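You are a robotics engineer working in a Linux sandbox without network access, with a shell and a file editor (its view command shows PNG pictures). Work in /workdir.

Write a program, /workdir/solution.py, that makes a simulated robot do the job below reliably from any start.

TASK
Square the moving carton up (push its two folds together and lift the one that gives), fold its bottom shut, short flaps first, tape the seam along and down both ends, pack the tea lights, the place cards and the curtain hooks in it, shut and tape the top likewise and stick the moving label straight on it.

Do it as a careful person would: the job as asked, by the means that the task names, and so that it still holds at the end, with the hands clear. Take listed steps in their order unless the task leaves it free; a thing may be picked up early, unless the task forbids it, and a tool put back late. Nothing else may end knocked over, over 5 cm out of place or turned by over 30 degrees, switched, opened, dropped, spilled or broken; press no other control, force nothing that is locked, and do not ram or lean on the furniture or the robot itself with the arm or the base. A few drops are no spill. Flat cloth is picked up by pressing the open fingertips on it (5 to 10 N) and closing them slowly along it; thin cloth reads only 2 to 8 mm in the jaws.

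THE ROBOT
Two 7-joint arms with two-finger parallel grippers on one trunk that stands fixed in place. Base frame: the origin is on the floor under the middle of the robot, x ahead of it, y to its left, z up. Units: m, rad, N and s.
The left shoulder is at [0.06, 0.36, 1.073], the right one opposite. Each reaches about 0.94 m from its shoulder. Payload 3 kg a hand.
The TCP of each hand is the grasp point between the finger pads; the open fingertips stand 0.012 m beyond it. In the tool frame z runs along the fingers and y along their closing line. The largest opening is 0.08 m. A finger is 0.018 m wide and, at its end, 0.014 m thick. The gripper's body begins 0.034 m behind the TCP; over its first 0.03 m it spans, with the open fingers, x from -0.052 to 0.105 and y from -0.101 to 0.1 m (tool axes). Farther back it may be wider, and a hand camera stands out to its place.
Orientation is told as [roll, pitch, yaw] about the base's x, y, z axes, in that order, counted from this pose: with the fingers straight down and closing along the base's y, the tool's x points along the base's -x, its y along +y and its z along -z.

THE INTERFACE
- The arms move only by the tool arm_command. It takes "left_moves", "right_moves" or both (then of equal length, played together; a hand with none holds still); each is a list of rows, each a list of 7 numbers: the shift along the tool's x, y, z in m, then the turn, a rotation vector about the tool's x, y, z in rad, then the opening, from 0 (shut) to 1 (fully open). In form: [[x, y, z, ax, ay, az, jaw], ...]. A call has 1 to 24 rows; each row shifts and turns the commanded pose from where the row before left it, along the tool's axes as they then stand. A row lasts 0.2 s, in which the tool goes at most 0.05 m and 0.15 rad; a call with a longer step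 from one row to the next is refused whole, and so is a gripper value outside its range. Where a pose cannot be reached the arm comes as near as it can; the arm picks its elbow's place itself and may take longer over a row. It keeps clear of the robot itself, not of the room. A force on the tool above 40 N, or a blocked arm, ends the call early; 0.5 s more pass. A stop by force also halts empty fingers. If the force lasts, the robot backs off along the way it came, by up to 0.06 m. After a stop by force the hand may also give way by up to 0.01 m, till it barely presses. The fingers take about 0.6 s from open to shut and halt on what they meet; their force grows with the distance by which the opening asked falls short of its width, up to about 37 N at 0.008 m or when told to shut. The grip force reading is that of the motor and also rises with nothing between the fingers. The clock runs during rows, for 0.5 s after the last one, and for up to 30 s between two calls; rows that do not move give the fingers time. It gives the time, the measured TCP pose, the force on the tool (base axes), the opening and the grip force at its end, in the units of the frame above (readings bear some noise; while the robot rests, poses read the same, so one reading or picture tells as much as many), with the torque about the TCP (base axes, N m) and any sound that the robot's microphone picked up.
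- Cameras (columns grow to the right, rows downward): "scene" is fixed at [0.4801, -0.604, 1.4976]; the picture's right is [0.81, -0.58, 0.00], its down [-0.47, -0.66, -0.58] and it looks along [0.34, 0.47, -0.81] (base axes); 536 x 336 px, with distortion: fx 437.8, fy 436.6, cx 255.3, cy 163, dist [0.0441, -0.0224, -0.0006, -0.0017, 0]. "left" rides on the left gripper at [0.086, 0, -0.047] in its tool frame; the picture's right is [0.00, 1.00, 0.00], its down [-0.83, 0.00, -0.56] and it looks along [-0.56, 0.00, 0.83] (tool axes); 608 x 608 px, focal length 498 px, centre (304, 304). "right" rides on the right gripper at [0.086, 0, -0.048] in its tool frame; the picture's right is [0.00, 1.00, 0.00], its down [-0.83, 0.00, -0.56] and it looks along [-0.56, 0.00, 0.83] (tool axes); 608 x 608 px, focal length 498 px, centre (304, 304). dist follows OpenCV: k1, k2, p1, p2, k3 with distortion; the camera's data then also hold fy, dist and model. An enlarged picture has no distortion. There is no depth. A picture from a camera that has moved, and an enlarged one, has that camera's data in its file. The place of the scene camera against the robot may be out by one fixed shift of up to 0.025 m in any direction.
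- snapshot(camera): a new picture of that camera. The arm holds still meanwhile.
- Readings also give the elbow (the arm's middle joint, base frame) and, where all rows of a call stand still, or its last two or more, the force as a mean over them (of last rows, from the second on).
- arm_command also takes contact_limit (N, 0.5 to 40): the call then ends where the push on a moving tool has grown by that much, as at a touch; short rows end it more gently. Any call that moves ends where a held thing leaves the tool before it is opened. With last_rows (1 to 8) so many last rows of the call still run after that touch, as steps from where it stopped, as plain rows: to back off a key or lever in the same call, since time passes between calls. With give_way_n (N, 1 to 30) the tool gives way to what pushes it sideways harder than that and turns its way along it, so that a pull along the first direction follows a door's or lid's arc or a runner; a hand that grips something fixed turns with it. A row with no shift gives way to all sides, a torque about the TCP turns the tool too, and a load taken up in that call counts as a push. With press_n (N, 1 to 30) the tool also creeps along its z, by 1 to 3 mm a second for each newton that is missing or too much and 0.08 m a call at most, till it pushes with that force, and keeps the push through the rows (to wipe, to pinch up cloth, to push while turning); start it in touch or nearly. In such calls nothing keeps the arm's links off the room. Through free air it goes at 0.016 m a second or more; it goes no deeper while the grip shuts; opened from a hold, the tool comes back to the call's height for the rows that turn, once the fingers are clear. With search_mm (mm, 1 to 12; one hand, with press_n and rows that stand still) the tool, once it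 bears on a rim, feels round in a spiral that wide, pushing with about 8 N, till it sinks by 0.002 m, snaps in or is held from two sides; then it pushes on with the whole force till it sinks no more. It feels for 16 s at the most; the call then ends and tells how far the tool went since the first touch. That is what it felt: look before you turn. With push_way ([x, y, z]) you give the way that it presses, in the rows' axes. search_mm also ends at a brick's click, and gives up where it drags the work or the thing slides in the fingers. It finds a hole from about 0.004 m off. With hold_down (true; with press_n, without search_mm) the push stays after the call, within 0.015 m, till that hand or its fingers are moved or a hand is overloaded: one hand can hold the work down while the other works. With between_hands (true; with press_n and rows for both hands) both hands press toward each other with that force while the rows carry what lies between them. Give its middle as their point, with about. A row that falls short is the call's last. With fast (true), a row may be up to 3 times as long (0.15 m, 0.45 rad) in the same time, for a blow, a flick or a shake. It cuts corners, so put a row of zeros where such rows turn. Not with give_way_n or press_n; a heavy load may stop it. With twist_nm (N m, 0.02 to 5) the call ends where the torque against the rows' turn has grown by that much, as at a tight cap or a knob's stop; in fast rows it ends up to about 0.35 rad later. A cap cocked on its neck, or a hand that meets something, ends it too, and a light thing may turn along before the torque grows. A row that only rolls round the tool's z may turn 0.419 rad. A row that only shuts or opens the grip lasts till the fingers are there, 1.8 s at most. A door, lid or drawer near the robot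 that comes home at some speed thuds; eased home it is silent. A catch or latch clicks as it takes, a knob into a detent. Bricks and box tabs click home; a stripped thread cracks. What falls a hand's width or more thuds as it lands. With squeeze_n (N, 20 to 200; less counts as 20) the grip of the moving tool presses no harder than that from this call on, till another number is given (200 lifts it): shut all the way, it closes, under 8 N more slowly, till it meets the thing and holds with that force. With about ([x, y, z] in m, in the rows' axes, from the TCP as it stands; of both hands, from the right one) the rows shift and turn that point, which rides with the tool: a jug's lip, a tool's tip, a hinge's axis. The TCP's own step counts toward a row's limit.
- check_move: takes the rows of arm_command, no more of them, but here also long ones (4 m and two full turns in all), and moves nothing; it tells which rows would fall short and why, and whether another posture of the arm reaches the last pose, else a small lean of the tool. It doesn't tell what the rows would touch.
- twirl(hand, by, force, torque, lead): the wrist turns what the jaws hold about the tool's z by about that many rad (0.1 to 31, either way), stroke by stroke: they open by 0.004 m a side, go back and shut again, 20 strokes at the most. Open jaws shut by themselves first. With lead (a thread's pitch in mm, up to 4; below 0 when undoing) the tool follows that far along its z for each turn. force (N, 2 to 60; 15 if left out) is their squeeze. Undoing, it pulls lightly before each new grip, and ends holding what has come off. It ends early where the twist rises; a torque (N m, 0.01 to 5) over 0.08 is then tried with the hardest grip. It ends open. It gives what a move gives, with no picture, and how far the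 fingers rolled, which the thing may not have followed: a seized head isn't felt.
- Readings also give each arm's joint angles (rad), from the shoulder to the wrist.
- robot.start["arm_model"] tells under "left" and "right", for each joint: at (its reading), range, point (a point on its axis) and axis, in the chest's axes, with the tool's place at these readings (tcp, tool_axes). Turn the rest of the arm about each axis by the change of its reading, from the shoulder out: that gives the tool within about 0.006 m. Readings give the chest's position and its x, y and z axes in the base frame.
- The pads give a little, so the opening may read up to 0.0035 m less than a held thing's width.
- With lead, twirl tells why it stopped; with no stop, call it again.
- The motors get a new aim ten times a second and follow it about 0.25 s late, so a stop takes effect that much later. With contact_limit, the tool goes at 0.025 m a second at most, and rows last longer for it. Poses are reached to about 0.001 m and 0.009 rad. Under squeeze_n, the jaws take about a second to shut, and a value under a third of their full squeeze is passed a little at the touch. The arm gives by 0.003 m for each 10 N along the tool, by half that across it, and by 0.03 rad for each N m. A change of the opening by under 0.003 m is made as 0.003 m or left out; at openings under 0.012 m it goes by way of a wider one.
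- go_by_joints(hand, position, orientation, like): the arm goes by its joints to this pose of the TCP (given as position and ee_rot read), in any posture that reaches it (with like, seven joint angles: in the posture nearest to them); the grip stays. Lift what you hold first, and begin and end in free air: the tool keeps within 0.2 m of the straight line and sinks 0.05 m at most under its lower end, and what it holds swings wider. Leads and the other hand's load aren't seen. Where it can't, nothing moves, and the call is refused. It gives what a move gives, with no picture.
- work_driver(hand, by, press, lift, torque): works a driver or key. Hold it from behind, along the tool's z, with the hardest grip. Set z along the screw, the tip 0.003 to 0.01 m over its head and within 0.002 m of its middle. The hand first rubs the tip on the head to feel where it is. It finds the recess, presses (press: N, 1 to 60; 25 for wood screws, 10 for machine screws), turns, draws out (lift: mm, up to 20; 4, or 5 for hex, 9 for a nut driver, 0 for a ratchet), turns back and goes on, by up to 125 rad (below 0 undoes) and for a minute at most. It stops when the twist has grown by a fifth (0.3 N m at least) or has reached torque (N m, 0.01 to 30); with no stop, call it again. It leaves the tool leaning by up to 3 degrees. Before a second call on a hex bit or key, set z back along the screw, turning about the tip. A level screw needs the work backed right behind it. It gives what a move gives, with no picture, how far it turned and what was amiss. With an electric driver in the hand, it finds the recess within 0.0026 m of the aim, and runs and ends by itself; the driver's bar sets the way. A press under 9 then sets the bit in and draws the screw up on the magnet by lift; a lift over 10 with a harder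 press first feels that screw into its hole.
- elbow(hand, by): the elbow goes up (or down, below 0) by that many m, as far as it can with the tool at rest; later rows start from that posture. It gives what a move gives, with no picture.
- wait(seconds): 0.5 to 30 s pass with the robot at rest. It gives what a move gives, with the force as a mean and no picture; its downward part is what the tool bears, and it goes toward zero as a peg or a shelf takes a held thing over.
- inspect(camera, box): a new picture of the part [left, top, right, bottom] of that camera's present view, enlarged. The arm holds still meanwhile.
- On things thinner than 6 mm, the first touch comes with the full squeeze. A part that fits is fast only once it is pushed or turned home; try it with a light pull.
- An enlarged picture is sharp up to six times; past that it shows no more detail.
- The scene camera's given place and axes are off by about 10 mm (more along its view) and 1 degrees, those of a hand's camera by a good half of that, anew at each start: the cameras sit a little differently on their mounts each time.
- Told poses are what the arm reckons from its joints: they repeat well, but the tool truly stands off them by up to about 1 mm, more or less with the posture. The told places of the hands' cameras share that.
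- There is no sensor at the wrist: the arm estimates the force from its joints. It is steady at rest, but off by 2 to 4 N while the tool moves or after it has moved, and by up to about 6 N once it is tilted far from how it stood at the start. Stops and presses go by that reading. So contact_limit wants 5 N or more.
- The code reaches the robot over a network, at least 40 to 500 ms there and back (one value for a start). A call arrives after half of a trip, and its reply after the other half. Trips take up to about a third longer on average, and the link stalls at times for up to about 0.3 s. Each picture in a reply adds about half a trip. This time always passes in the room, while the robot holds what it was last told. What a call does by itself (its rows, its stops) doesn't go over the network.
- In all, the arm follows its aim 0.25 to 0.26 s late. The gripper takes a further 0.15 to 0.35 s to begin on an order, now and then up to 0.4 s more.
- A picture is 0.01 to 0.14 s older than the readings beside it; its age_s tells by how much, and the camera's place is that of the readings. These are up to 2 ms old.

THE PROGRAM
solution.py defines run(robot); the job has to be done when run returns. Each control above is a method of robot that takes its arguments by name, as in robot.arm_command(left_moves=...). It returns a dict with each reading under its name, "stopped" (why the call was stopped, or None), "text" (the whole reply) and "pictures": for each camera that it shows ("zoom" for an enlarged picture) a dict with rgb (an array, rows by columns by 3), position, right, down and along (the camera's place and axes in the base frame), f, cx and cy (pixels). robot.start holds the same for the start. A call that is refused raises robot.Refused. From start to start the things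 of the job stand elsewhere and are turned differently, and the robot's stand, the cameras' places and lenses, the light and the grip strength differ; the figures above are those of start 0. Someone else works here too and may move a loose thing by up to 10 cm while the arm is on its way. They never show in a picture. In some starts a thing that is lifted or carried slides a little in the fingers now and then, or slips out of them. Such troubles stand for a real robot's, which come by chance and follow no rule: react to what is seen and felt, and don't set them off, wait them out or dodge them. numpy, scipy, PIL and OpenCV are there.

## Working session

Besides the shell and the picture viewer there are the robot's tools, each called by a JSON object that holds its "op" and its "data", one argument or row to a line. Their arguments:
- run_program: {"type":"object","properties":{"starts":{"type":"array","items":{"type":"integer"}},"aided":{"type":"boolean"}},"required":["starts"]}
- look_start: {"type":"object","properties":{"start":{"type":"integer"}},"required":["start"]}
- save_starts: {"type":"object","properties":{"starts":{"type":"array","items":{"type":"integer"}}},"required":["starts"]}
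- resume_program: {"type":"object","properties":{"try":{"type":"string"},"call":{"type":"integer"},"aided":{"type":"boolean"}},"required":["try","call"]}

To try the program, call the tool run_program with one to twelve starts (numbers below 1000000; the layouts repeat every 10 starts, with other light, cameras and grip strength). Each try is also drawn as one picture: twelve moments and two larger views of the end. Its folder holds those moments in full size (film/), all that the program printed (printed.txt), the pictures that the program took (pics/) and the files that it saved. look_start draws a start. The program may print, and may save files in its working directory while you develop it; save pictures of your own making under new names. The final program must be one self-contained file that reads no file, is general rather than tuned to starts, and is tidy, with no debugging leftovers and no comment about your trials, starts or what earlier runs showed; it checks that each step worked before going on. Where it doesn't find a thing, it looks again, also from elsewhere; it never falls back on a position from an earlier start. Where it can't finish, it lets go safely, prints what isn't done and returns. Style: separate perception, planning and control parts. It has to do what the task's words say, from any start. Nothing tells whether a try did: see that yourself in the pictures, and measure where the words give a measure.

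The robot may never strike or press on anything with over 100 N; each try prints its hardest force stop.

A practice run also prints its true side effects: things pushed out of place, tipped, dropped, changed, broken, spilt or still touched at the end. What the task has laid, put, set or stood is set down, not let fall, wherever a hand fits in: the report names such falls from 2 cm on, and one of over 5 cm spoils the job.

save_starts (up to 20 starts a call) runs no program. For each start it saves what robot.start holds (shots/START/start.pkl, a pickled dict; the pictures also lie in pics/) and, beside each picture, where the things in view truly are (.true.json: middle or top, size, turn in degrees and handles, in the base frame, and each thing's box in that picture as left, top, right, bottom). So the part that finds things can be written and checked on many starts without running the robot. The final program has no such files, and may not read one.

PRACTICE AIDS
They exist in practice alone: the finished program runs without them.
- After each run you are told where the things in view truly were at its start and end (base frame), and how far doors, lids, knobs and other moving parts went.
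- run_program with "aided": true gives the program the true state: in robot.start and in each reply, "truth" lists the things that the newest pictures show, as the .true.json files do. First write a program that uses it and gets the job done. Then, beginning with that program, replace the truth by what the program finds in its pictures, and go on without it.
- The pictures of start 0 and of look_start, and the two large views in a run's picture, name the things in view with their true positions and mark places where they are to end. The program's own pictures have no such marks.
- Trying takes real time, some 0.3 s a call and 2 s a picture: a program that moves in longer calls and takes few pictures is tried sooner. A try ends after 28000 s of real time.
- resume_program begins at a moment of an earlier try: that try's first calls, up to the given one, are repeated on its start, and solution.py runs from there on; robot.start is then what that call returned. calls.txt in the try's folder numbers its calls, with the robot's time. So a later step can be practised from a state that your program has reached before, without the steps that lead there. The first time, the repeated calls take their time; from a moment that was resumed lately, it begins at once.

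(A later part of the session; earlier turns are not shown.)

```bash
cd /workdir && sed -n 330,600p dev/src/4_job.py
```

```text
        if 'right' not in self.taken:
            if lies_within(slack):
                return
            self.take_gun()
        self.scene.gun = goal
        self.set_down('right', goal @ self.gun_grip)
        ensure(lies_within(0.02), 'it does not lie in its place')

    def gun(self, *station):
        return gun_at(self.carton.face, *station) @ self.gun_grip

    def check_gun_grip(self):
        """Look from the left at how the gun sits in the right hand, and allow for a slide."""
        arms = self.arms
        arms.grip('left', 1.0)
        arms.swing('left', viewpoint(apply(self.carton.face, (0.08, 0, 0.11)), -42, 29, 0.42))
        expected = arms.pose('right') @ inv(GUN_GRIP)
        found = find_held_gun(self.look('left'), expected)
        distance, angle = apart(found, expected)
        if distance > 0.0035:
            self.gun_grip = inv(found) @ arms.pose('right')
            self.taken['right'] = self.scene.gun @ self.gun_grip
        ensure(apart(self.gun_grip, GUN_GRIP)[0] < 0.015 and angle < 12, 'the gun has slid too far in the fingers')

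    # -- taping

    def start_tape(self):
        """While the left hand holds the long flaps shut, roll the tape up the far end and onto the seam."""
        arms, face = self.arms, self.carton.face
        first = min(*self.carton.upper[LEFT:], 42)
        arms.move(left=[shift(y=0.08) @ long_flap_hold(face, first, 0.07)[0], long_flap_hold(face, first, 0.05),
                        long_flap_hold(face, first, 0.012)])
        arms.move(left=[long_flap_hold(face, angle) for angle in span(first, 90, 8)] + [long_flap_hold(face, 90, -0.008)],
                  speed=0.005, hold=2)
        arms.listen()
        for deeper in (0, 0.003, 0.006):
            arms.move(right=[self.gun(*station) for station in TAPE_APPROACH], speed=0.02)
            start, corner = (self.gun(x - deeper, height, slant) for x, height, slant in TAPE_UP_FAR_END)
            arms.move(right=start, speed=0.003, hold=3)
            arms.move(right=corner, speed=0.004)
            if 'rip' in arms.listen():
                break
        else:
            raise Trouble('the tape does not stick to the far end')
        arms.move(right=[self.gun(*station) for station in TAPE_OVER_FAR_END], speed=0.004, hold=2)
        arms.move(left=[long_flap_hold(face, 90, 0.05), shift(y=0.1) @ long_flap_hold(face, 90, 0.12)[0]], speed=0.03)

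    def finish_tape(self):
        """While the left hand holds the carton, roll the tape along the seam and down the near end, and part it."""
        arms, face = self.arms, self.carton.face
        arms.move(left=[shift(y=0.08) @ side_hold(face, 0.1), side_hold(face, 0.02)], jaws={'left': 1.0})
        arms.move(left=side_hold(face, -0.004), speed=0.005, hold=2)
        for station in TAPE_ALONG + TAPE_DOWN_NEAR_END:
            arms.move(right=self.gun(*station), speed=0.005, hold=2)
        arms.move(right=[self.gun(*station) for station in TAPE_PARTING], speed=0.012, hold=2)
        ensure('snap' in arms.listen(), 'the tape did not part')
        arms.move(left=[side_hold(face, 0.03), shift(y=0.08) @ side_hold(face, 0.1)])

    def tape(self):
        arms = self.arms
        self.see_gun()
        self.take_gun()
        arms.move(right=raised(arms.aim['right'], 0.18), speed=0.025)
        arms.move(right=[shift(y=-0.15) @ self.gun(0.08, 0.12, 40), self.gun(END + 0.012, 0.08, 75),
                         self.gun(END + 0.012, 0.08, UPRIGHT)], speed=0.03, turn_speed=6, hold=1)
        self.check_gun_grip()
        self.glance({})
        self.start_tape()
        with suppress(NotSeen):
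            self.glance(SHUT)
        self.finish_tape()
        self.carton = self.carton.folded(SHUT)
        self.glance({})
        self.at_work(lambda views: find(views, 'tape', self.carton.top, 0.012, 2), ['left'])
        arms.move(right=shift(y=-0.2) @ self.gun(0.0, 0.06, 40), speed=0.03)

    # -- turning over

    def roll_twice(self):
        """Two quarter turns between both hands; the carton rests on its end in between."""
        arms, work, tight = self.arms, self.work, -0.006
        ground = self.carton.pose @ shift(z=-STANDING)
        arms.together([wall_grip(ground, 0, *offsets) for offsets in ((0.1, 0.04), (0, 0.03), (0, 0.008))],
                      jaws=dict.fromkeys(HANDS, 0.5))
        arms.together([wall_grip(ground, 0, 0, tight)], speed=0.005, hold=2)
        arms.require_squeeze(7)
        arms.together([wall_grip(ground, 0, 0.012, tight), wall_grip(work, 0, 0.012, tight)], speed=0.01)
        arms.together([wall_grip(work, roll, 0.012, tight) for roll in span(10, 90, 10)] + [wall_grip(work, 90, 0, tight)],
                      speed=0.01, turn_speed=6, hold=2)
        arms.together([wall_grip(work, 90, 0, 0.012)], speed=0.01)
        arms.together([wall_grip(work, 90, 0, 0.012, True)])
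        arms.together([wall_grip(work, 90, 0, tight, True)], speed=0.005, hold=2)
        arms.require_squeeze(7)
        arms.together([wall_grip(work, roll, 0.012, tight, True) for roll in span(90, 180, 10)], speed=0.01, turn_speed=6)
        self.carton = Carton(work @ shift(z=CLOSED), self.carton.corner, lower=self.carton.upper)
        arms.together([wall_grip(work, 180, 0, tight, True)], speed=0.005, hold=2)
        arms.together([wall_grip(work, 180, 0, 0.02, True)], speed=0.01)
        arms.together([wall_grip(work, 180, 0.18, 0.04, True)])

    def turn_over(self):
        if not any(self.see_carton().lower):
            self.roll_twice()
            self.see_carton()

    # -- packing

    def splay(self):
        """Bend the long flaps outward, so that the hand fits into the carton."""
        self.bring_near('tea lights')
        arms, face = self.arms, self.see_carton().face
        arms.together([splay_grip(face, *spot) for spot in ((0.1, 0.16), (0.055, 0.11), (0.055, 0.06))],
                      jaws=dict.fromkeys(HANDS, 0.0))
        arms.together([splay_grip(face, *spot) for spot in ((0.08, 0.06), (0.10, 0.056), (0.115, 0.048), (0.128, 0.036))],
                      speed=0.01, hold=2)
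        arms.together([splay_grip(face, 0.10, 0.06), splay_grip(face, 0.10, 0.16)], speed=0.02)
        ensure(max(self.see_carton(SPLAYED).upper[LEFT:]) < -15, 'they spring back')

    def see_packs(self, wanted):
        """Find the wanted pack again, and the others as far as they show."""
        packs, board, others = self.scene.packs, self.scene.board, [feeder_box(self.scene.label), *self.carton.boxes()]

        def near_their_places(views):
            for name in packs.keys() - {wanted}:
                with suppress(NotSeen):
                    packs[name] = find_pack(views, name, packs[name], 0.12, 45, others)
            return find_pack(views, wanted, packs[wanted], 0.12, 45, others)

        middle = apply(board.pose, (-0.09, 0, 0))
        try:
            packs[wanted] = self.seek(near_their_places, middle, ['left'])
        except NotSeen:
            middle = (middle + place(self.work)) / 2
            packs[wanted] = self.seek(lambda views: find_stray_pack(views, wanted, middle, board, others), middle)

    def grasp_for(self, hand, name, carton=None):
        obstacles = self.scene.obstacles(without=name) + (carton or self.carton).boxes()
        if hand == 'right':
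            return plan_grasp(hand, self.scene.packs[name], obstacles, (PACK_LEAN,))
        return plan_grasp(hand, self.scene.packs[name], obstacles, (0, 15, -15, 25, -25), (0, 8, -8))

    def pick(self, hand, name):
        """Take a pack, after a look from close above, and make sure that it sits in the middle of the grip."""
        def grasp():
            pose = self.grasp_for(hand, name)
            ensure(pose is not None, f'the {hand} hand cannot get at the {name}')
            return pose

        arms, pose = self.arms, grasp()
        if hand == 'right':
            arms.swing('left', ASIDE)
        else:
            arms.swing('right', vantage('right', place(self.work) + 0.14 * Z, *LOOKOUTS[0]))
        arms.swing(hand, raised(pose, 0.22))
        arms.move(**{hand: raised(pose, 0.085)}, jaws={hand: 1.0}, hold=1)
        pack = self.scene.packs[name] = find_pack(self.look(hand, scale=0.4), name, self.scene.packs[name], 0.06, 20, ())
        pose, width = grasp(), pack.size[1]
        arms.move(**{hand: (raised(pose, 0.04), (width + 0.02) / OPENING)}, speed=0.015)
        arms.lower(**{hand: pose})
        self.take(hand, name, width - 0.004, width + 0.003)
        held = find_shaded_pack(self.look(hand, scale=0.25), name, pack, 0.045, 3, least=0)
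        ensure(abs(apply(inv(pack.pose), place(held.pose))[0]) < 0.012, f'the {name} are off the middle of the grip')

    def bring_near(self, name):
        """If the right hand cannot take a pack from beside the spread flaps, put it where it can."""
        self.see_packs(name)
        splayed = self.carton.folded(SPLAYED)
        if self.grasp_for('right', name, splayed) is not None:
            return
        hand = 'left' if self.grasp_for('left', name) is not None else 'right'
        self.pick(hand, name)
        pack, grasp = self.scene.packs[name], self.taken[hand]
        goal = plan_relay(hand, pack, grasp, self.scene.board, self.scene.obstacles(without=name)[1:] + splayed.boxes())
        self.arms.move(**{hand: raised(grasp, 0.11)}, speed=0.025)
        self.set_down(hand, goal.pose @ inv(pack.pose) @ grasp)
        self.scene.packs[name] = goal

    def stow(self, name, under):
        arms, size = self.arms, self.scene.packs[name].size
        path = stow_path(self.carton, size, under)
        above = raised(self.taken['right'], path[0][2, 3] - self.taken['right'][2, 3])
        arms.move(right=[above, *turning_way('right', above, path[0])], speed=0.03, turn_speed=6)
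        arms.move(right=path[1:], speed=0.01, turn_speed=4.5, hold=1)
        self.let_go('right', 0.009)
        arms.move(right=[path[-1] @ shift(z=-0.018), *path[-3::-1]], speed=0.015, turn_speed=6)

    def lies_inside(self, name, under):
        """Whether the pack shows in the carton, at its near end or on the pile in its middle."""
        size = self.scene.packs[name].size
        spot = shift(-0.065 if under is None else 0, 0, PLY / 2 - SHORT_HINGE + (under or 0) + size[2] / 2)
        guess = Box(self.carton.pose @ spot @ rz(90), size)
        with suppress(NotSeen):
            return bool(self.at_work(lambda views: find_shaded_pack(views, name, guess, 0.03, 20, self.carton.boxes())))
        return False

    def pack(self, name):
        """The first pack goes to the near end; the others are piled up in the middle, where the hand fits."""
        under = sum(size[2] - 0.002 for size in list(self.packed.values())[1:]) if self.packed else None
        if not (self.failures and self.lies_inside(name, under)):
            self.bring_near(name)
            self.pick('right', name)
            self.stow(name, under)
            self.see_carton()
            ensure(self.lies_inside(name, under), 'they do not show in the carton')
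        self.packed[name] = self.scene.packs.pop(name).size

    # -- labelling

    def peel_label(self):
        arms = self.arms
        arms.move(left=viewpoint(place(self.scene.label), -20 - 10 * self.failures, 46, 0.3), jaws={'left': 1.0}, hold=1)
        self.scene.label = find(self.look('left', scale=0.7), 'label', self.scene.label, 0.1, 25)
        end = self.scene.label @ shift(-LABEL_SIZE[0] / 2)
        arms.move(left=[label_grip(end, -0.025, 0.1), label_grip(end, -0.025, 0)], jaws={'left': 0.35})
        arms.move(left=label_grip(end, 0.011, 0), speed=0.01)
        arms.move(left=(label_grip(end, 0.011, 0.006), 0.0), speed=0.002)
        self.take('left', 'label', LABEL_GAP, 0.002)
        arms.move(left=label_grip(end, 0.068, 0.115, 48), speed=0.005)
        arms.move(left=label_grip(end, 0.0, 0.2), speed=0.025)

    def lay_label(self, surface):
        """Lay the label's free end down, pin it with the right hand and let the other end go."""
        arms = self.arms
        arms.move(left=[label_grip(surface, 0.006, 0.14), label_grip(surface, 0.006, 0.095)], speed=0.025, hold=2)
        arms.swing('right', label_dab(surface @ shift(y=-0.2), 0.05, 0.1))
        arms.move(left=[label_grip(surface, *spot) for spot in LABEL_LAYING], speed=0.005, hold=2)
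        arms.move(right=[label_dab(surface, 0.05, 0.05), label_dab(surface, 0.03, 0.01)], jaws={'right': 0.4}, speed=0.03)
        arms.move(right=label_dab(surface, 0.03, -0.004), speed=0.004, hold=2)
        del self.taken['left']
        arms.move(left=[(label_grip(surface, -0.037, 0.026), 0.1), (label_grip(surface, -0.036, 0.03), 0.2)],
                  speed=0.005, hold=3)
        arms.move(left=label_grip(surface, -0.065, 0.03), speed=0.003)
        arms.move(left=[shift(y=0.15) @ label_grip(surface, -0.065, 0.04), shift(y=0.22) @ label_grip(surface, -0.065, 0.14)],
                  speed=0.03)
        arms.swing('left', ASIDE)

    def press_label(self, surface):
        arms = self.arms
        for x in (0.045, 0.015, -0.015, -0.045):
            arms.move(right=[raised(arms.aim['right'], 0.012), label_dab(surface, x, 0.008)], speed=0.015)
            arms.move(right=label_dab(surface, x, -0.004), speed=0.004, hold=1)
        arms.move(right=raised(arms.aim['right'], 0.15))

    def label(self):
        surface = self.see_carton().top @ shift(y=0.04)
        if 'left' not in self.taken:
            self.peel_label()
        self.lay_label(surface)
        self.press_label(surface)
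        stuck = self.at_work(lambda views: find(views, 'label', surface, 0.04, 20))
        if apart(stuck, surface)[1] > 5:
            print('The label is not quite straight.')


def run(robot):
    Job(robot).do()
```

```bash
cd /workdir && cat dev/src/1b_finders.py
```

```text
# ---------------------------------------------------------------------------
# Perception: how the cameras sit on the hands
# ---------------------------------------------------------------------------

MOUNT_SPREAD = np.tile([0.005, 0.005, 0.007, 0.5, 0.5, 0.5], 2)


def remount(views, values):
    """Give the views the mounts that six values for each hand's camera stand for."""
    mounts = {hand: nudge(values[6 * index:][:6]) for index, hand in enumerate(HANDS)}
    for view in views:
        view.remount(mounts[view.hand])
    return mounts


def matched_rays(views):
    """For each pair of views, the rays of the features that both show."""
    sift, features, pairs = cv2.SIFT_create(2500, contrastThreshold=0.015), [], []
    for view in views:
        points, traits = sift.detectAndCompute(cv2.cvtColor(view.rgb, cv2.COLOR_RGB2GRAY), None)
        if len(points) > 2:
            features.append((view, view.rays([point.pt for point in points]), traits))
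    for (first, first_rays, first_traits), (second, second_rays, second_traits) in itertools.combinations(features, 2):
        matches = cv2.BFMatcher().knnMatch(first_traits, second_traits, k=2)
        index = np.array([(a.queryIdx, a.trainIdx) for a, b in matches if a.distance < 0.75 * b.distance])
        if len(index):
            pairs.append((first, second, first_rays[index[:, 0]], second_rays[index[:, 1]]))
    return pairs


def mounts_by_features(views):
    """How far each camera sits off its told place: its rays must meet those of the other views."""
    def misses(scaled, pairs):
        remount(views, scaled * MOUNT_SPREAD)
        for first, second, first_rays, second_rays in pairs:
            rays = first_rays @ first.pose[:3, :3].T, second_rays @ second.pose[:3, :3].T
            normals = np.cross(second.eye - first.eye, rays)
            yield first.f * np.sum(normals[0] * rays[1], axis=1) / np.hypot(*norm(normals, axis=2))

    def residuals(scaled, pairs):
        return np.concatenate([miss / np.sqrt(max(len(miss) / 20, 1)) for miss in misses(scaled, pairs)] + [scaled])

    matches, scaled = matched_rays(views), np.zeros(12)
    for gate in (20, 6, 2.5, 2):
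        pairs = [(first, second, first_rays[abs(miss) < gate], second_rays[abs(miss) < gate])
                 for (first, second, first_rays, second_rays), miss in zip(matches, misses(scaled, matches))]
        scaled = least_squares(residuals, scaled, args=(pairs,), loss='soft_l1', f_scale=gate / 4).x
    return scaled * MOUNT_SPREAD


def mounts_by_edges(views, rough, poses, others):
    """The mounts with which all pictures of the things at these poses agree best."""
    def model(values):
        remount(views, values)
        shapes = [SHAPES[name].at(slid(poses[name], change)) for name, change in zip(poses, values[12:].reshape(-1, 3))]
        return Shape(np.vstack([shape.edges for shape in shapes]), [box for shape in shapes for box in shape.solids])

    spread = [*MOUNT_SPREAD, *(0.01, 0.01, 3) * len(poses)]
    return refine(views, model, spread, others, (8, 6, 4, 3, 2, 2), np.append(rough, np.zeros(3 * len(poses))))[:12]


# ---------------------------------------------------------------------------
# Perception: finding the things
# ---------------------------------------------------------------------------

class NotSeen(Trouble):
    """The pictures do not show a thing."""


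def grid(xs, ys, z):
    return np.array([(x, y, z) for x in xs for y in ys])


def outline(*corners):
    return np.vstack([line(*ends) for ends in itertools.pairwise(corners)])


def block_shape(size, colour):
    spots = grid(np.linspace(-0.42, 0.42, 4), (-0.36, 0.36), 0.5) * size
    return Shape.of([Box(np.eye(4), size)], colour=colour, spots=spots)


def gun_shapes():
    """The tape gun from the side of its roll, and from the side of its steel plate."""
    hub = shift(*ROLL_CENTRE)
    handle = box_from(np.eye(4), *(np.add(ends, (0.001, -0.001)) for ends in HANDLE))
    rim, core = (ring(hub @ shift(z=0.024), radius) for radius in (ROLL_RADIUS, 0.038))
    spots = np.vstack([grid([place(handle.pose)[0]], (-0.18, -0.215, -0.25, -0.285), 0.017),
                       apply(hub, grid((-0.02, 0.02), (-0.02, 0.02), 0.024))])
    roll_side = Shape.of([handle], rim, core, ring(hub @ shift(z=0.029), 0.014), ring(shift(z=0.025), ROLLER_RADIUS),
                         colour='red', spots=spots)
    plate = outline(*[(x, y, -0.029) for x, y in PLATE + PLATE[:1]])
    beside_plate = np.vstack([rim, core]) * (1, 1, -1)
    return roll_side, Shape.of([handle], plate, beside_plate[beside_plate[:, 0, 0] < PLATE[0][0] - 0.004],
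                               rim[rim[:, 0, 0] > ROLL_CENTRE[0] + 0.025])


def flat_shape():
    """The flat carton's upper layer, a short and a long wall with two flaps each; the slits count most."""
    lines = []
    for body, reach, fold, flap, slit, low in ((0.047, 0.128, 0.1913, 0.1875, 0.0329, 0.0065),
                                               (0.051, 0.132, -0.1913, -0.1875, 0.0277, 0.0112)):
        lines += [line((-body, fold, low), (body, fold, low)), line((-reach, flap, 0.002), (-reach, slit, 0.002))]
        for side in (1, -1):
            corners = np.array([(body, flap, low), (reach, flap, low), (reach, slit, 0.012), (body, slit, 0.012)])
            corners[:, 0] *= side
            lines += [outline(*corners)] + 3 * [line(*corners[2:])]
    return Shape.of([], *lines)


SHAPES = {'board': block_shape(BOARD_SIZE, 'dark'), 'label': block_shape((*LABEL_SIZE, 0.0004), 'white'),
          'flat carton': flat_shape(), 'tape': Shape.of([], *(line((-0.1, y, 0), (0.1, y, 0)) for y in (-0.024, 0.024))),
          **dict(zip(('tape gun', 'held gun'), gun_shapes())),
          **{name: block_shape(size, PACK_COLOURS[name]) for name, size in PACK_SIZES.items()}}


def candidates(views, shape, pose, reach, turn, count, others=()):
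    """The likeliest poses of a shape that has slid over the table from a pose, but not into other things."""
    placed, size = shape.at(pose), norm(np.ptp(shape.edges[:, 0], axis=0)) / 2
    blur = 3 if size < 0.1 else 6 if reach > 0.05 else 4
    step = 0.0015 * blur * min(1, 1500 * max(norm(view.eye - place(pose)) / view.f for view in views))
    changes = slides(pose, reach, step, turn, np.degrees(1.3 * step / size))
    for box in others:
        changes = changes[box.distance((changes @ pose)[:, :3, 3]) > 0.01]
    if shape.colour:
        counts = cover(views, placed, changes)
        changes = changes[np.argsort(-counts)[:min(8000 // len(views), np.sum(counts >= 0.6 * counts.max()))]]
    scores, poses = search(views, placed, changes, blur), changes @ pose
    ends = poses[:, :3, 3] + size * np.array([1, -1])[:, None, None] * poses[:, :3, 0]
    for _ in range(count):
        best = np.argmax(scores)
        yield poses[best]
        scores[norm(ends - ends[:, best, None], axis=-1).max(axis=0) < 3 * step] = -np.inf


def fit(views, shape, pose, others):
    """The pose next to a rough one; a fine search tells close parallel edges apart."""
    def refined(start, reaches):
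        return slid(start, refine(views, lambda values: shape.at(slid(start, values)), (0.01, 0.01, 5), others, reaches))

    pose = refined(pose, (8, 6, 4))
    changes = slides(pose, 0.005, 0.001, 0, 1)
    return refined(changes[np.argmax(search(views, shape.at(pose), changes, 1, 300))] @ pose, (2, 2))


def require(views, name, shape, others, least):
    """Make sure that the pictures bear out a shape's edges and its colour."""
    share = support(views, shape, others)
    if shape.colour:
        hits = [view.coloured(shape.spots, shape.colour)[view.sees(shape.spots, others)] for view in views]
        share *= min(1, 2 * sum(map(np.sum, hits)) / max(sum(map(len, hits)), 3))
    if share < least:
        raise NotSeen(f'the {name} cannot be seen')


def find(views, name, guess, reach, turn, others=(), shape=None, least=0.5):
    """The pose of a thing that lies within some distance and angle of a guess."""
    shape = shape or SHAPES[name]
    fits = [fit(views, shape, rough, others) for rough in candidates(views, shape, guess, reach, turn, 4, others)]
    best = max(fits, key=lambda pose: merit(views, shape.at(pose), others, 1))
    require(views, name, shape.at(best), others, least)
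    return best


def find_table_edge(views, board):
    xs = board[0, 3] + span(-0.3, -0.18, 0.002)
    edge = Shape.of([], line((0, -0.5, TABLE), (0, 0.35, TABLE)))
    return xs[np.argmax(search(views, edge, np.array([shift(x) for x in xs]), 3))]


def find_all(views):
    """The cameras' mounts, the scene and the flat carton."""
    rough = mounts_by_features(views)
    remount(views, rough)
    board = find(views, 'board', shift(0.8, 0.15, BOARD_TOP - BOARD_SIZE[2] / 2), 0.2, 25)
    label = find(views, 'label', board @ shift(0.08, 0, LABEL_HEIGHT - board[2, 3]), 0.1, 25)
    others = [feeder_box(label)]
    poses = {'board': board, 'label': label,
             'tape gun': find(views, 'tape gun', shift(0.9, -0.5, GUN_HEIGHT) @ rz(-90), 0.22, 55),
             'flat carton': find(views, 'flat carton', shift(0.75, -0.2, TABLE), 0.16, 22)}
    for name, size in PACK_SIZES.items():
        poses[name] = find(views, name, board @ shift(-0.06, 0, (BOARD_SIZE[2] + size[2]) / 2), 0.17, 90, others)
    mounts = remount(views, mounts_by_edges(views, rough, poses, others))
    poses = {name: fit(views, SHAPES[name], pose, others) for name, pose in poses.items()}
    scene = Scene(find_table_edge(views, board), Box(poses['board'], BOARD_SIZE), poses['label'], poses['tape gun'],
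                  {name: Box(poses[name], size) for name, size in PACK_SIZES.items()})
    return mounts, scene, poses['flat carton']


def find_pack(views, name, guess, reach, turn, others):
    return Box(find(views, name, guess.pose, reach, turn, others, block_shape(guess.size, PACK_COLOURS[name])), guess.size)


def find_stray_pack(views, name, around, board, others):
    """A pack anywhere around a place, on the board or on the table, on its back or on its side."""
    length, width, height = PACK_SIZES[name]
    found = []
    for size, level in itertools.product(((length, width, height), (length, height, width)), (BOARD_TOP, TABLE)):
        shape = block_shape(size, PACK_COLOURS[name])
        with suppress(NotSeen):
            pose = find(views, name, shift(*around[:2], level + size[2] / 2), 0.25, 90, others, shape)
            if (board.distance([*pose[:2, 3], BOARD_TOP]) < 0.001) == (level == BOARD_TOP):
                found.append((support(views, shape.at(pose), others), Box(pose, size)))
    if not found:
        raise NotSeen(f'the {name} cannot be seen')
    return max(found, key=lambda entry: entry[0])[1]


def find_shaded_pack(views, name, guess, reach, turn, others=(), least=0.5):
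    """A pack in the shade of the hand or of the carton, where its colour tells little."""
    return Box(find(views, name, guess.pose, reach, turn, others, block_shape(guess.size, None), least), guess.size)


def find_stray_gun(views, around):
    """The gun anywhere around a place and turned any way."""
    shape = SHAPES['tape gun'].at(inv(shift(*ROLL_CENTRE)))
    return find(views, 'tape gun', shift(*around[:2], GUN_HEIGHT), 0.3, 180, shape=shape) @ inv(shift(*ROLL_CENTRE))


def find_held_gun(views, guess):
    """The pose of the gun in the hand, which may have slid or swung between the jaws."""
    def slipped(values):
        return guess @ shift(*GRIP_SPOT) @ frame(values[:3]) @ rx(values[3]) @ inv(shift(*GRIP_SPOT))

    shape = SHAPES['held gun']
    trials = np.array(list(itertools.product([0], span(-0.03, 0.03, 0.004), span(-0.012, 0.012, 0.004), span(-20, 20, 1.5))))
    scores = search(views, shape.at(guess), np.array([slipped(values) for values in trials]) @ inv(guess), 3)
    values = refine(views, lambda values: shape.at(slipped(values)), (0.001, 0.02, 0.004, 10), (), (6, 4, 3, 2, 2),
                    trials[np.argmax(scores)])
    require(views, 'tape gun', shape.at(slipped(values)), (), 0.4)
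    return slipped(values * (0, 1, 1, 1))


def fit_carton(views, carton, reaches):
    def changed_by(values):
        return Carton(slid(carton.pose, values), carton.corner + values[3], tuple(carton.upper + values[4:]), carton.lower)

    spread = [0.01, 0.01, 5, 3] + [6 if flap in carton.loose_flaps else 0.01 for flap in FLAPS]
    return changed_by(refine(views, lambda values: Shape.of(changed_by(values).boxes()), spread, (), reaches))


def find_carton(views, guess):
    """The carton near a guess; two views also tell a flap that stands quite otherwise."""
    def worth(trial):
        return merit(views, Shape.of(trial.boxes()), (), 2)

    shape = Shape.of(replace(guess, pose=np.eye(4)).boxes())
    poses = [*candidates(views, shape, guess.pose, 0.025, 10, 1), *candidates(views, shape, guess.pose, 0.12, 30, 2)]
    carton = max((fit_carton(views, replace(guess, pose=pose), (8, 6, 4)) for pose in poses), key=worth)
    if len(views) > 1:
        carton = max([carton] + [fit_carton(views, replace(carton, corner=carton.corner + change), (6, 4, 3))
                                 for change in (-5, 5)], key=worth)
        for flap in FLAPS[::-1]:
            if flap in carton.loose_flaps:
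                other = max((carton.folded({flap: angle}) for angle in span(-40, 84, 4)), key=worth)
                carton = other if worth(other) > worth(carton) + 5 else carton
    carton = fit_carton(views, carton, (4, 3, 2, 2))
    require(views, 'carton', Shape.of(carton.boxes()), (), 0.38)
    return carton
```

```bash
cd /workdir && cat dev/src/1a_views.py
```

```text
# ---------------------------------------------------------------------------
# Perception: laying the edges of a model onto pictures
# ---------------------------------------------------------------------------

# Each colour as the logarithms of red and of blue against green, and the level of green.
PALETTE = {'teal': (-0.40, 0.03, 135), 'white': (0.02, -0.08, 230), 'yellow': (0.16, -0.85, 200),
           'dark': (0.04, -0.04, 80), 'brown': (0.24, -0.36, 135), 'red': (0.90, -0.15, 80), 'orange': (0.45, -0.70, 125)}


@lru_cache(maxsize=None)
def box_edges(size, step=0.004):
    """Points along the edges of a box, each with a second point a little farther along."""
    half, pairs = np.array(size) / 2, []
    for axis in range(3):
        count = min(int(size[axis] / step), 60)
        along = np.outer((np.arange(count) + 0.5) / max(count, 1) * 2 - 1, np.eye(3)[axis])
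        for signs in itertools.product((-1, 1), repeat=2):
            points = (np.insert(signs, axis, 0) + along) * half
            pairs.append(np.stack([points, points + 0.001 * np.eye(3)[axis]], axis=1))
    return np.vstack(pairs)


def ring(pose, radius):
    """The same for a circle round the z axis of a pose."""
    angles = np.linspace(0, 360, int(1600 * radius), endpoint=False)[:, None] + (0, 1)
    return apply(pose, np.stack([radius * cos(angles), radius * sin(angles), 0 * angles], axis=-1))


def line(first, last):
    """The same for a straight line."""
    points = np.linspace(first, last, max(2, round(norm(np.subtract(last, first)) / 0.004 + 0.1)))
    return np.stack([points, points + 0.001 * unit(points[-1] - points[0])], axis=1)


@dataclass
class Shape:
    """The edges that a thing shows, the boxes that may hide them, and points that have its colour."""

    edges: np.ndarray
    solids: list
    colour: str = None
    spots: np.ndarray = None

    @classmethod
    def of(cls, boxes, *lines, **paint):
        return cls(np.vstack([apply(box.pose, box_edges(box.size)) for box in boxes] + list(lines)), boxes, **paint)

    def at(self, pose):
        return Shape(apply(pose, self.edges), [Box(pose @ box.pose, box.size) for box in self.solids],
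                     self.colour, self.colour and apply(pose, self.spots))


class View:
    """A picture of a hand's camera, with the place that it was taken from."""

    DIRECTIONS = 12

    def __init__(self, picture, hand, hands, mount, scale=1.0):
        self.hand = hand
        self.rgb = cv2.resize(np.ascontiguousarray(picture['rgb'], np.uint8), None, fx=scale, fy=scale,
                              interpolation=cv2.INTER_AREA)
        self.f, self.centre = scale * picture['f'], scale * np.array([picture['cx'], picture['cy']]) - 0.5
        axes = np.column_stack([picture[name] for name in ('right', 'down', 'along')])
        self.told = frame(picture['position'], Rotation.from_matrix(axes).as_matrix())
        self.remount(mount)
        self.robot = [Box(box.pose, tuple(np.add(box.size, 0.006))) for state in hands.values()
                      for box in hand_boxes(*state) if box.distance(place(self.told)) > 0.02]
        self.tones = cv2.GaussianBlur(np.log(self.rgb.astype(np.float32) + 20), (0, 0), 0.7)
        self._edge_maps = {}

    def remount(self, mount):
        self.pose = self.told @ mount
        self.inverse = inv(self.pose)
        self.eye = place(self.pose)

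    def pixels(self, points):
        local = apply(self.inverse, points)
        return self.centre + self.f * local[..., :2] / np.maximum(local[..., 2:], 1e-3)

    def rays(self, pixels):
        """The directions of pixels, in the camera's axes."""
        return unit(np.insert((np.reshape(pixels, (-1, 2)) - self.centre) / self.f, 2, 1, axis=1))

    def clear_of(self, points, solids):
        """Which points have none of the solids before them."""
        clear = np.ones(len(points), bool)
        for box in solids:
            inverse, half = inv(box.pose), np.array(box.size)[:, None] / 2 - 0.00015
            start = apply(inverse, points[clear]).T
            way = apply(inverse, self.eye)[:, None] - start + 1e-12
            first, second = (-half - start) / way, (half - start) / way
            enter, leave = np.minimum(first, second).max(axis=0), np.maximum(first, second).min(axis=0)
            clear[clear] = np.maximum(enter, 0) >= np.minimum(leave, 1)
        return clear

    @cached_property
    def free(self):
        """The pixels that show no hand and are not at the picture's rim."""
        mask = np.zeros(self.rgb.shape[:2], np.uint8)
        mask[4:-4, 4:-4] = 1
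        for box in self.robot:
            points = apply(box.pose, box_edges(box.size)[:, 0])
            points = points[apply(self.inverse, points)[:, 2] > 0.02]
            if len(points):
                cv2.fillConvexPoly(mask, cv2.convexHull(self.pixels(points).astype(np.int32)), 0)
        return mask > 0

    def lookup(self, pixels):
        """The rows and columns of pixels; those outside the picture go to its rim."""
        columns, rows = np.moveaxis(np.clip(np.rint(pixels), 0, np.array(self.rgb.shape[1::-1]) - 1).astype(int), -1, 0)
        return rows, columns

    def sees(self, points, solids=()):
        """Which points lie in the picture with no solid and no hand before them."""
        seen = self.free[self.lookup(self.pixels(points))]
        seen[seen] = self.clear_of(points[seen], solids)
        return seen

    @cached_property
    def colours(self):
        """For each pixel the number of the nearest colour of the palette."""
        red, green, blue = np.moveaxis(np.log(cv2.GaussianBlur(self.rgb, (0, 0), 1.5).astype(np.float32) + 5), -1, 0)
        return np.argmin([(red - green - r) ** 2 + (blue - green - b) ** 2 + 0.2 * (green - float(np.log(level))) ** 2
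                          for r, b, level in PALETTE.values()], axis=0).astype(np.uint8)

    def coloured(self, points, colour):
        where = self.lookup(self.pixels(points))
        return (self.colours[where] == list(PALETTE).index(colour)) & self.free[where]

    def sample(self, image, pixels):
        pixels = np.asarray(pixels, np.float32)
        grid = pixels.reshape(len(pixels), -1, 2)
        values = cv2.remap(image, grid, None, cv2.INTER_LINEAR, borderMode=cv2.BORDER_REPLICATE)
        return values.reshape(*pixels.shape[:-1], -1)

    def edge_maps(self, blur):
        """For each direction, how much more plainly than by chance the pixels lie near an edge across it.

        To save memory, the maps hold hundredths in bytes, and the more blurred ones every second pixel.
        """
        if blur not in self._edge_maps:
            tones, every, maps = cv2.GaussianBlur(self.tones, (0, 0), 0.8), 1 if blur < 3 else 2, []
            gx, gy = (cv2.Sobel(tones, -1, *order) / 8 for order in ((1, 0), (0, 1)))
            xx, xy, yy = (np.einsum('ijk,ijk->ij', a, b) for a, b in ((gx, gx), (gx, gy), (gy, gy)))
            for angle in np.arange(self.DIRECTIONS) * 180 / self.DIRECTIONS:
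                c, s = float(cos(angle)), float(sin(angle))
                across = np.maximum(c * c * xx + 2 * c * s * xy + s * s * yy, 0)
                strength = np.maximum(np.sqrt(across) - 1.5 * np.sqrt(np.maximum(xx + yy - across, 0)) - 0.006, 0)
                plain = self.free * strength / (strength + 0.03)
                excess = (cv2.GaussianBlur(plain, (0, 0), blur) - cv2.blur(plain, (12 * blur + 1,) * 2)) * blur ** 0.5
                maps.append(np.rint(np.clip(100 * excess * self.free, -127, 127)[::every, ::every]).astype(np.int8))
            self._edge_maps[blur] = np.stack(maps), every
        return self._edge_maps[blur]

    def agreement(self, edges, blur):
        """How well each edge point lies on an edge of the picture."""
        (maps, every), pixels = self.edge_maps(blur), self.pixels(edges)
        along = pixels[..., 1, :] - pixels[..., 0, :]
        direction = np.rint(np.arctan2(-along[..., 0], along[..., 1]) * self.DIRECTIONS / np.pi).astype(int)
        rows, columns = self.lookup(pixels[..., 0, :] + (every - 1) / 2)
        return maps[direction % self.DIRECTIONS, rows // every, columns // every] / 100

    def nearest_edges(self, edges, reach):
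        """For each edge point a pixel on the picture's edge within reach, the way across it and its plainness."""
        pixels, ahead = self.pixels(edges).swapaxes(0, 1)
        along = unit(ahead - pixels + 1e-9)
        across, offsets = along[:, ::-1] * (1, -1), np.arange(-reach - 2, reach + 2.1, 0.5)
        tones = sum(self.sample(self.tones, (pixels + step * along)[:, None] + offsets[:, None] * across[:, None])
                    for step in (-2, -1, 0, 1, 2)) / 5
        slope = norm(tones[:, 2:] - tones[:, :-2], axis=-1)
        before, middle, after = slope[:, :-2], slope[:, 1:-1], slope[:, 2:]
        plainness = np.maximum(middle - 0.012, 0)
        plainness = (middle >= before) * (middle > after) * plainness / (plainness + 0.03)
        best = np.arange(len(edges)), np.argmax(plainness * np.exp(-(offsets[2:-2] / reach) ** 2), axis=1)
        fraction = (after - before)[best] / np.maximum((2 * middle - before - after)[best], 1e-6) / 4
        found = offsets[2:-2][best[1]] + np.clip(fraction, -0.25, 0.25)
        return pixels + found[:, None] * across, across, plainness[best]


def shown(view, shape, others):
    return view.sees(shape.edges[:, 0], [*shape.solids, *others])


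def changed(points, changes):
    """Points after each of some changes of pose, in portions."""
    for part in np.array_split(changes, len(changes) * points.size // 100000 + 1):
        moved = points.reshape(-1, 3) @ part[:, :3, :3].swapaxes(1, 2) + part[:, None, :3, 3]
        yield moved.reshape(len(part), *points.shape)


def cover(views, shape, changes):
    """How many of a shape's spots show its colour after each change of its pose."""
    return np.concatenate([sum(view.coloured(spots, shape.colour).sum(axis=1) for view in views)
                           for spots in changed(shape.spots, changes)])


def search(views, shape, changes, blur, count=120):
    """How well a shape's edges agree with the pictures after each change of its pose."""
    scores, edges = np.zeros(len(changes)), shape.edges[::len(shape.edges) // count + 1]
    for view in views:
        outer = edges[view.clear_of(edges[:, 0], shape.solids)]
        scores += np.concatenate([view.agreement(moved, blur).sum(axis=1) for moved in changed(outer, changes)])
    return scores


def slides(pose, reach, step, turn, turn_step):
    """Changes that slide a pose over the table and turn it about the vertical."""
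    spots = [spot for spot in itertools.product(span(-reach, reach, step), repeat=2) if np.hypot(*spot) < reach + step]
    turns = np.array([frame(place(pose)) @ rz(angle) @ frame(-place(pose)) for angle in span(-turn, turn, turn_step)])
    changes = np.repeat(turns[None], len(spots), axis=0)
    changes[:, :, :2, 3] += np.array(spots)[:, None]
    return changes.reshape(-1, 4, 4)


def slid(pose, values):
    """A pose shifted over the table and turned about the vertical."""
    return frame(place(pose) + (*values[:2], 0), rz(values[2])[:3, :3] @ pose[:3, :3])


def merit(views, shape, others, blur):
    """How well a shape agrees with the pictures; an edge that does not show counts against it."""
    return sum((view.agreement(shape.edges[shown(view, shape, others)], blur) - 0.1).sum() for view in views)


def support(views, shape, others):
    """The share of a shape's edges in view that the pictures bear out."""
    hits = []
    for view in views:
        edges = shape.edges[shown(view, shape, others)]
        if len(edges):
            found, _, plainness = view.nearest_edges(edges, 2)
            hits.extend(plainness * (norm(found - view.pixels(edges[:, 0]), axis=1) < 1.5))
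    return np.sum(hits) / (len(hits) + 20)


def refine(views, model, spread, others, reaches=(5, 3, 2, 2), start=None):
    """The values for which a model's edges lie best on those of the pictures.

    The model makes a shape from the values; the spread tells how far from 0 each is likely to be.
    """
    spread = np.array(spread, float)
    values = np.zeros(len(spread)) if start is None else start
    for reach in reaches:
        shape, pairs = model(values), []
        for view in views:
            seen = shown(view, shape, others)
            if seen.any():
                pairs.append((view, seen, *view.nearest_edges(shape.edges[seen], reach)))

        def misses(values):
            points = model(values).edges[:, 0]
            return np.concatenate([[]] + [((view.pixels(points[seen]) - found) * across).sum(axis=1)
                                          for view, seen, found, across, _ in pairs])

        miss, plainness = misses(values), np.concatenate([[]] + [pair[-1] for pair in pairs])
        slopes = np.column_stack([(misses(values + step) - miss) * 100 for step in np.diag(spread) / 100])
        step = np.zeros(len(values))
        for _ in range(8):
            weights = 0.1 * plainness / (1 + ((miss + slopes @ step) / (0.35 * reach)) ** 2)
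            step = -np.linalg.solve(slopes.T * weights @ slopes + np.eye(len(step)),
                                    slopes.T * weights @ miss + values / spread)
        values = values + step * spread
    return values
```

```bash
cd /workdir && grep -v "^   #" runs/082_start66/log.txt | cut -c1-260 | head -120
```

```text
== 0 look round (call 0, 0 s)
  scene edge 0.557 flat (1 0 -0.5) gun (-0 4 0.9) label (0 1 -0.1) (0 1 -0.2) (0 1 -0.1) (1 1 -0.2)
== 1 make room for the carton (call 19, 52 s)
  flat carton p12,13 r0.12 s0.82 moved (0 -1 -0.1) err (1 -0 -0.6)
  tape gun p14 r0.12 s0.69 moved (-0 0 -0.1) err (-0 4 0.8)
  tape gun p15 r0.12 s0.65 moved (0 7 2.3) err (0 7 2.2)
  flat carton p16,17 r0.12 s0.81 moved (-0 0 0.1) err (1 0 -0.5)
  flat carton p18,19 r0.12 s0.83 moved (8 2 -0.4) err (1 0 0.1)
== 2 square the carton up (call 50, 111 s)
  flat carton p20,21 r0.01 s0.52 moved (-5 -3 -0.4) err (-4 -3 -0.3)
   !! #57 the arm stopped: stopped in row 5 (left hand): the force on the tool passed its limit at 40 N (the readings are from after the stop); the commanded po ['pinch_flat:1562', 'square_up:1586'] [ 0.4  0.8  0.3  1.8 -0.4  0.5 -0.3] [ 0.5  1.  -0.9  1.6  1.
Could not square the carton up: the arm stopped: stopped in row 5 (left hand): the force on the tool passed its limit at 40 N (the readings are from after the stop); the commanded pose is now the measured one
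   !! #58 the arm stopped: stopped in row 1 (left hand): the force on the tool passed its limit at 40 N (the readings are from after the stop); the commanded po ['grip:1337', 'recover:1450'] [ 0.4  0.8  0.3  1.8 -0.4  0.5 -0.3] [ 0.5  1.  -0.9  1.6  1.   1.1  
  flat carton p22,23 r0.12 s0.81 moved (3 -5 -0.3) err (1 1 -0.2)
  tape gun p24 r0.12 s0.69 moved (-1 -2 -0.9) err (-0 5 1.4)
  tape gun p25 r0.12 s0.66 moved (-2 5 0.9) err (-1 5 1.1)
  flat carton p26,27 r0.12 s0.83 moved (0 -0 -0.0) err (1 0 -0.2)
  flat carton p28,29 r0.01 s0.53 moved (-5 -2 0.1) err (-5 -2 -0.1)
   !! #97 the left hand fell short by 0.058 m and 18 degrees ['open_and_stand:1574', 'square_up:1587'] [-0.2  1.7  1.2  1.5 -1.5 -0.3 -0.2] [-0.1  0.9 -0.3  1.4  1.3  2.1  0.7]
Could not square the carton up: the left hand fell short by 0.058 m and 18 degrees
   !! #100 the right hand fell short by 0.042 m and 14 degrees ['grip:1337', 'recover:1450'] [-0.3  1.6  1.1  1.6 -1.3 -0.4 -0.3] [-0.1  0.9 -0.3  1.4  1.3  2.1  0.7]
  flat carton p30,31 r0.12 s0.26 NOTSEEN err (17 6 5.8)
  flat carton p32,33 r0.12 s0.37 NOTSEEN err (17 6 5.8)
  flat carton p34,35 r0.12 s0.35 NOTSEEN err (17 6 5.8)
Could not square the carton up: the flat carton cannot be seen
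  flat carton p36,37 r0.12 s0.28 NOTSEEN err (17 6 5.8)
  flat carton p38,39 r0.12 s0.33 NOTSEEN err (17 6 5.8)
  flat carton p40,41 r0.12 s0.36 NOTSEEN err (17 6 5.8)
Could not square the carton up: the flat carton cannot be seen
```

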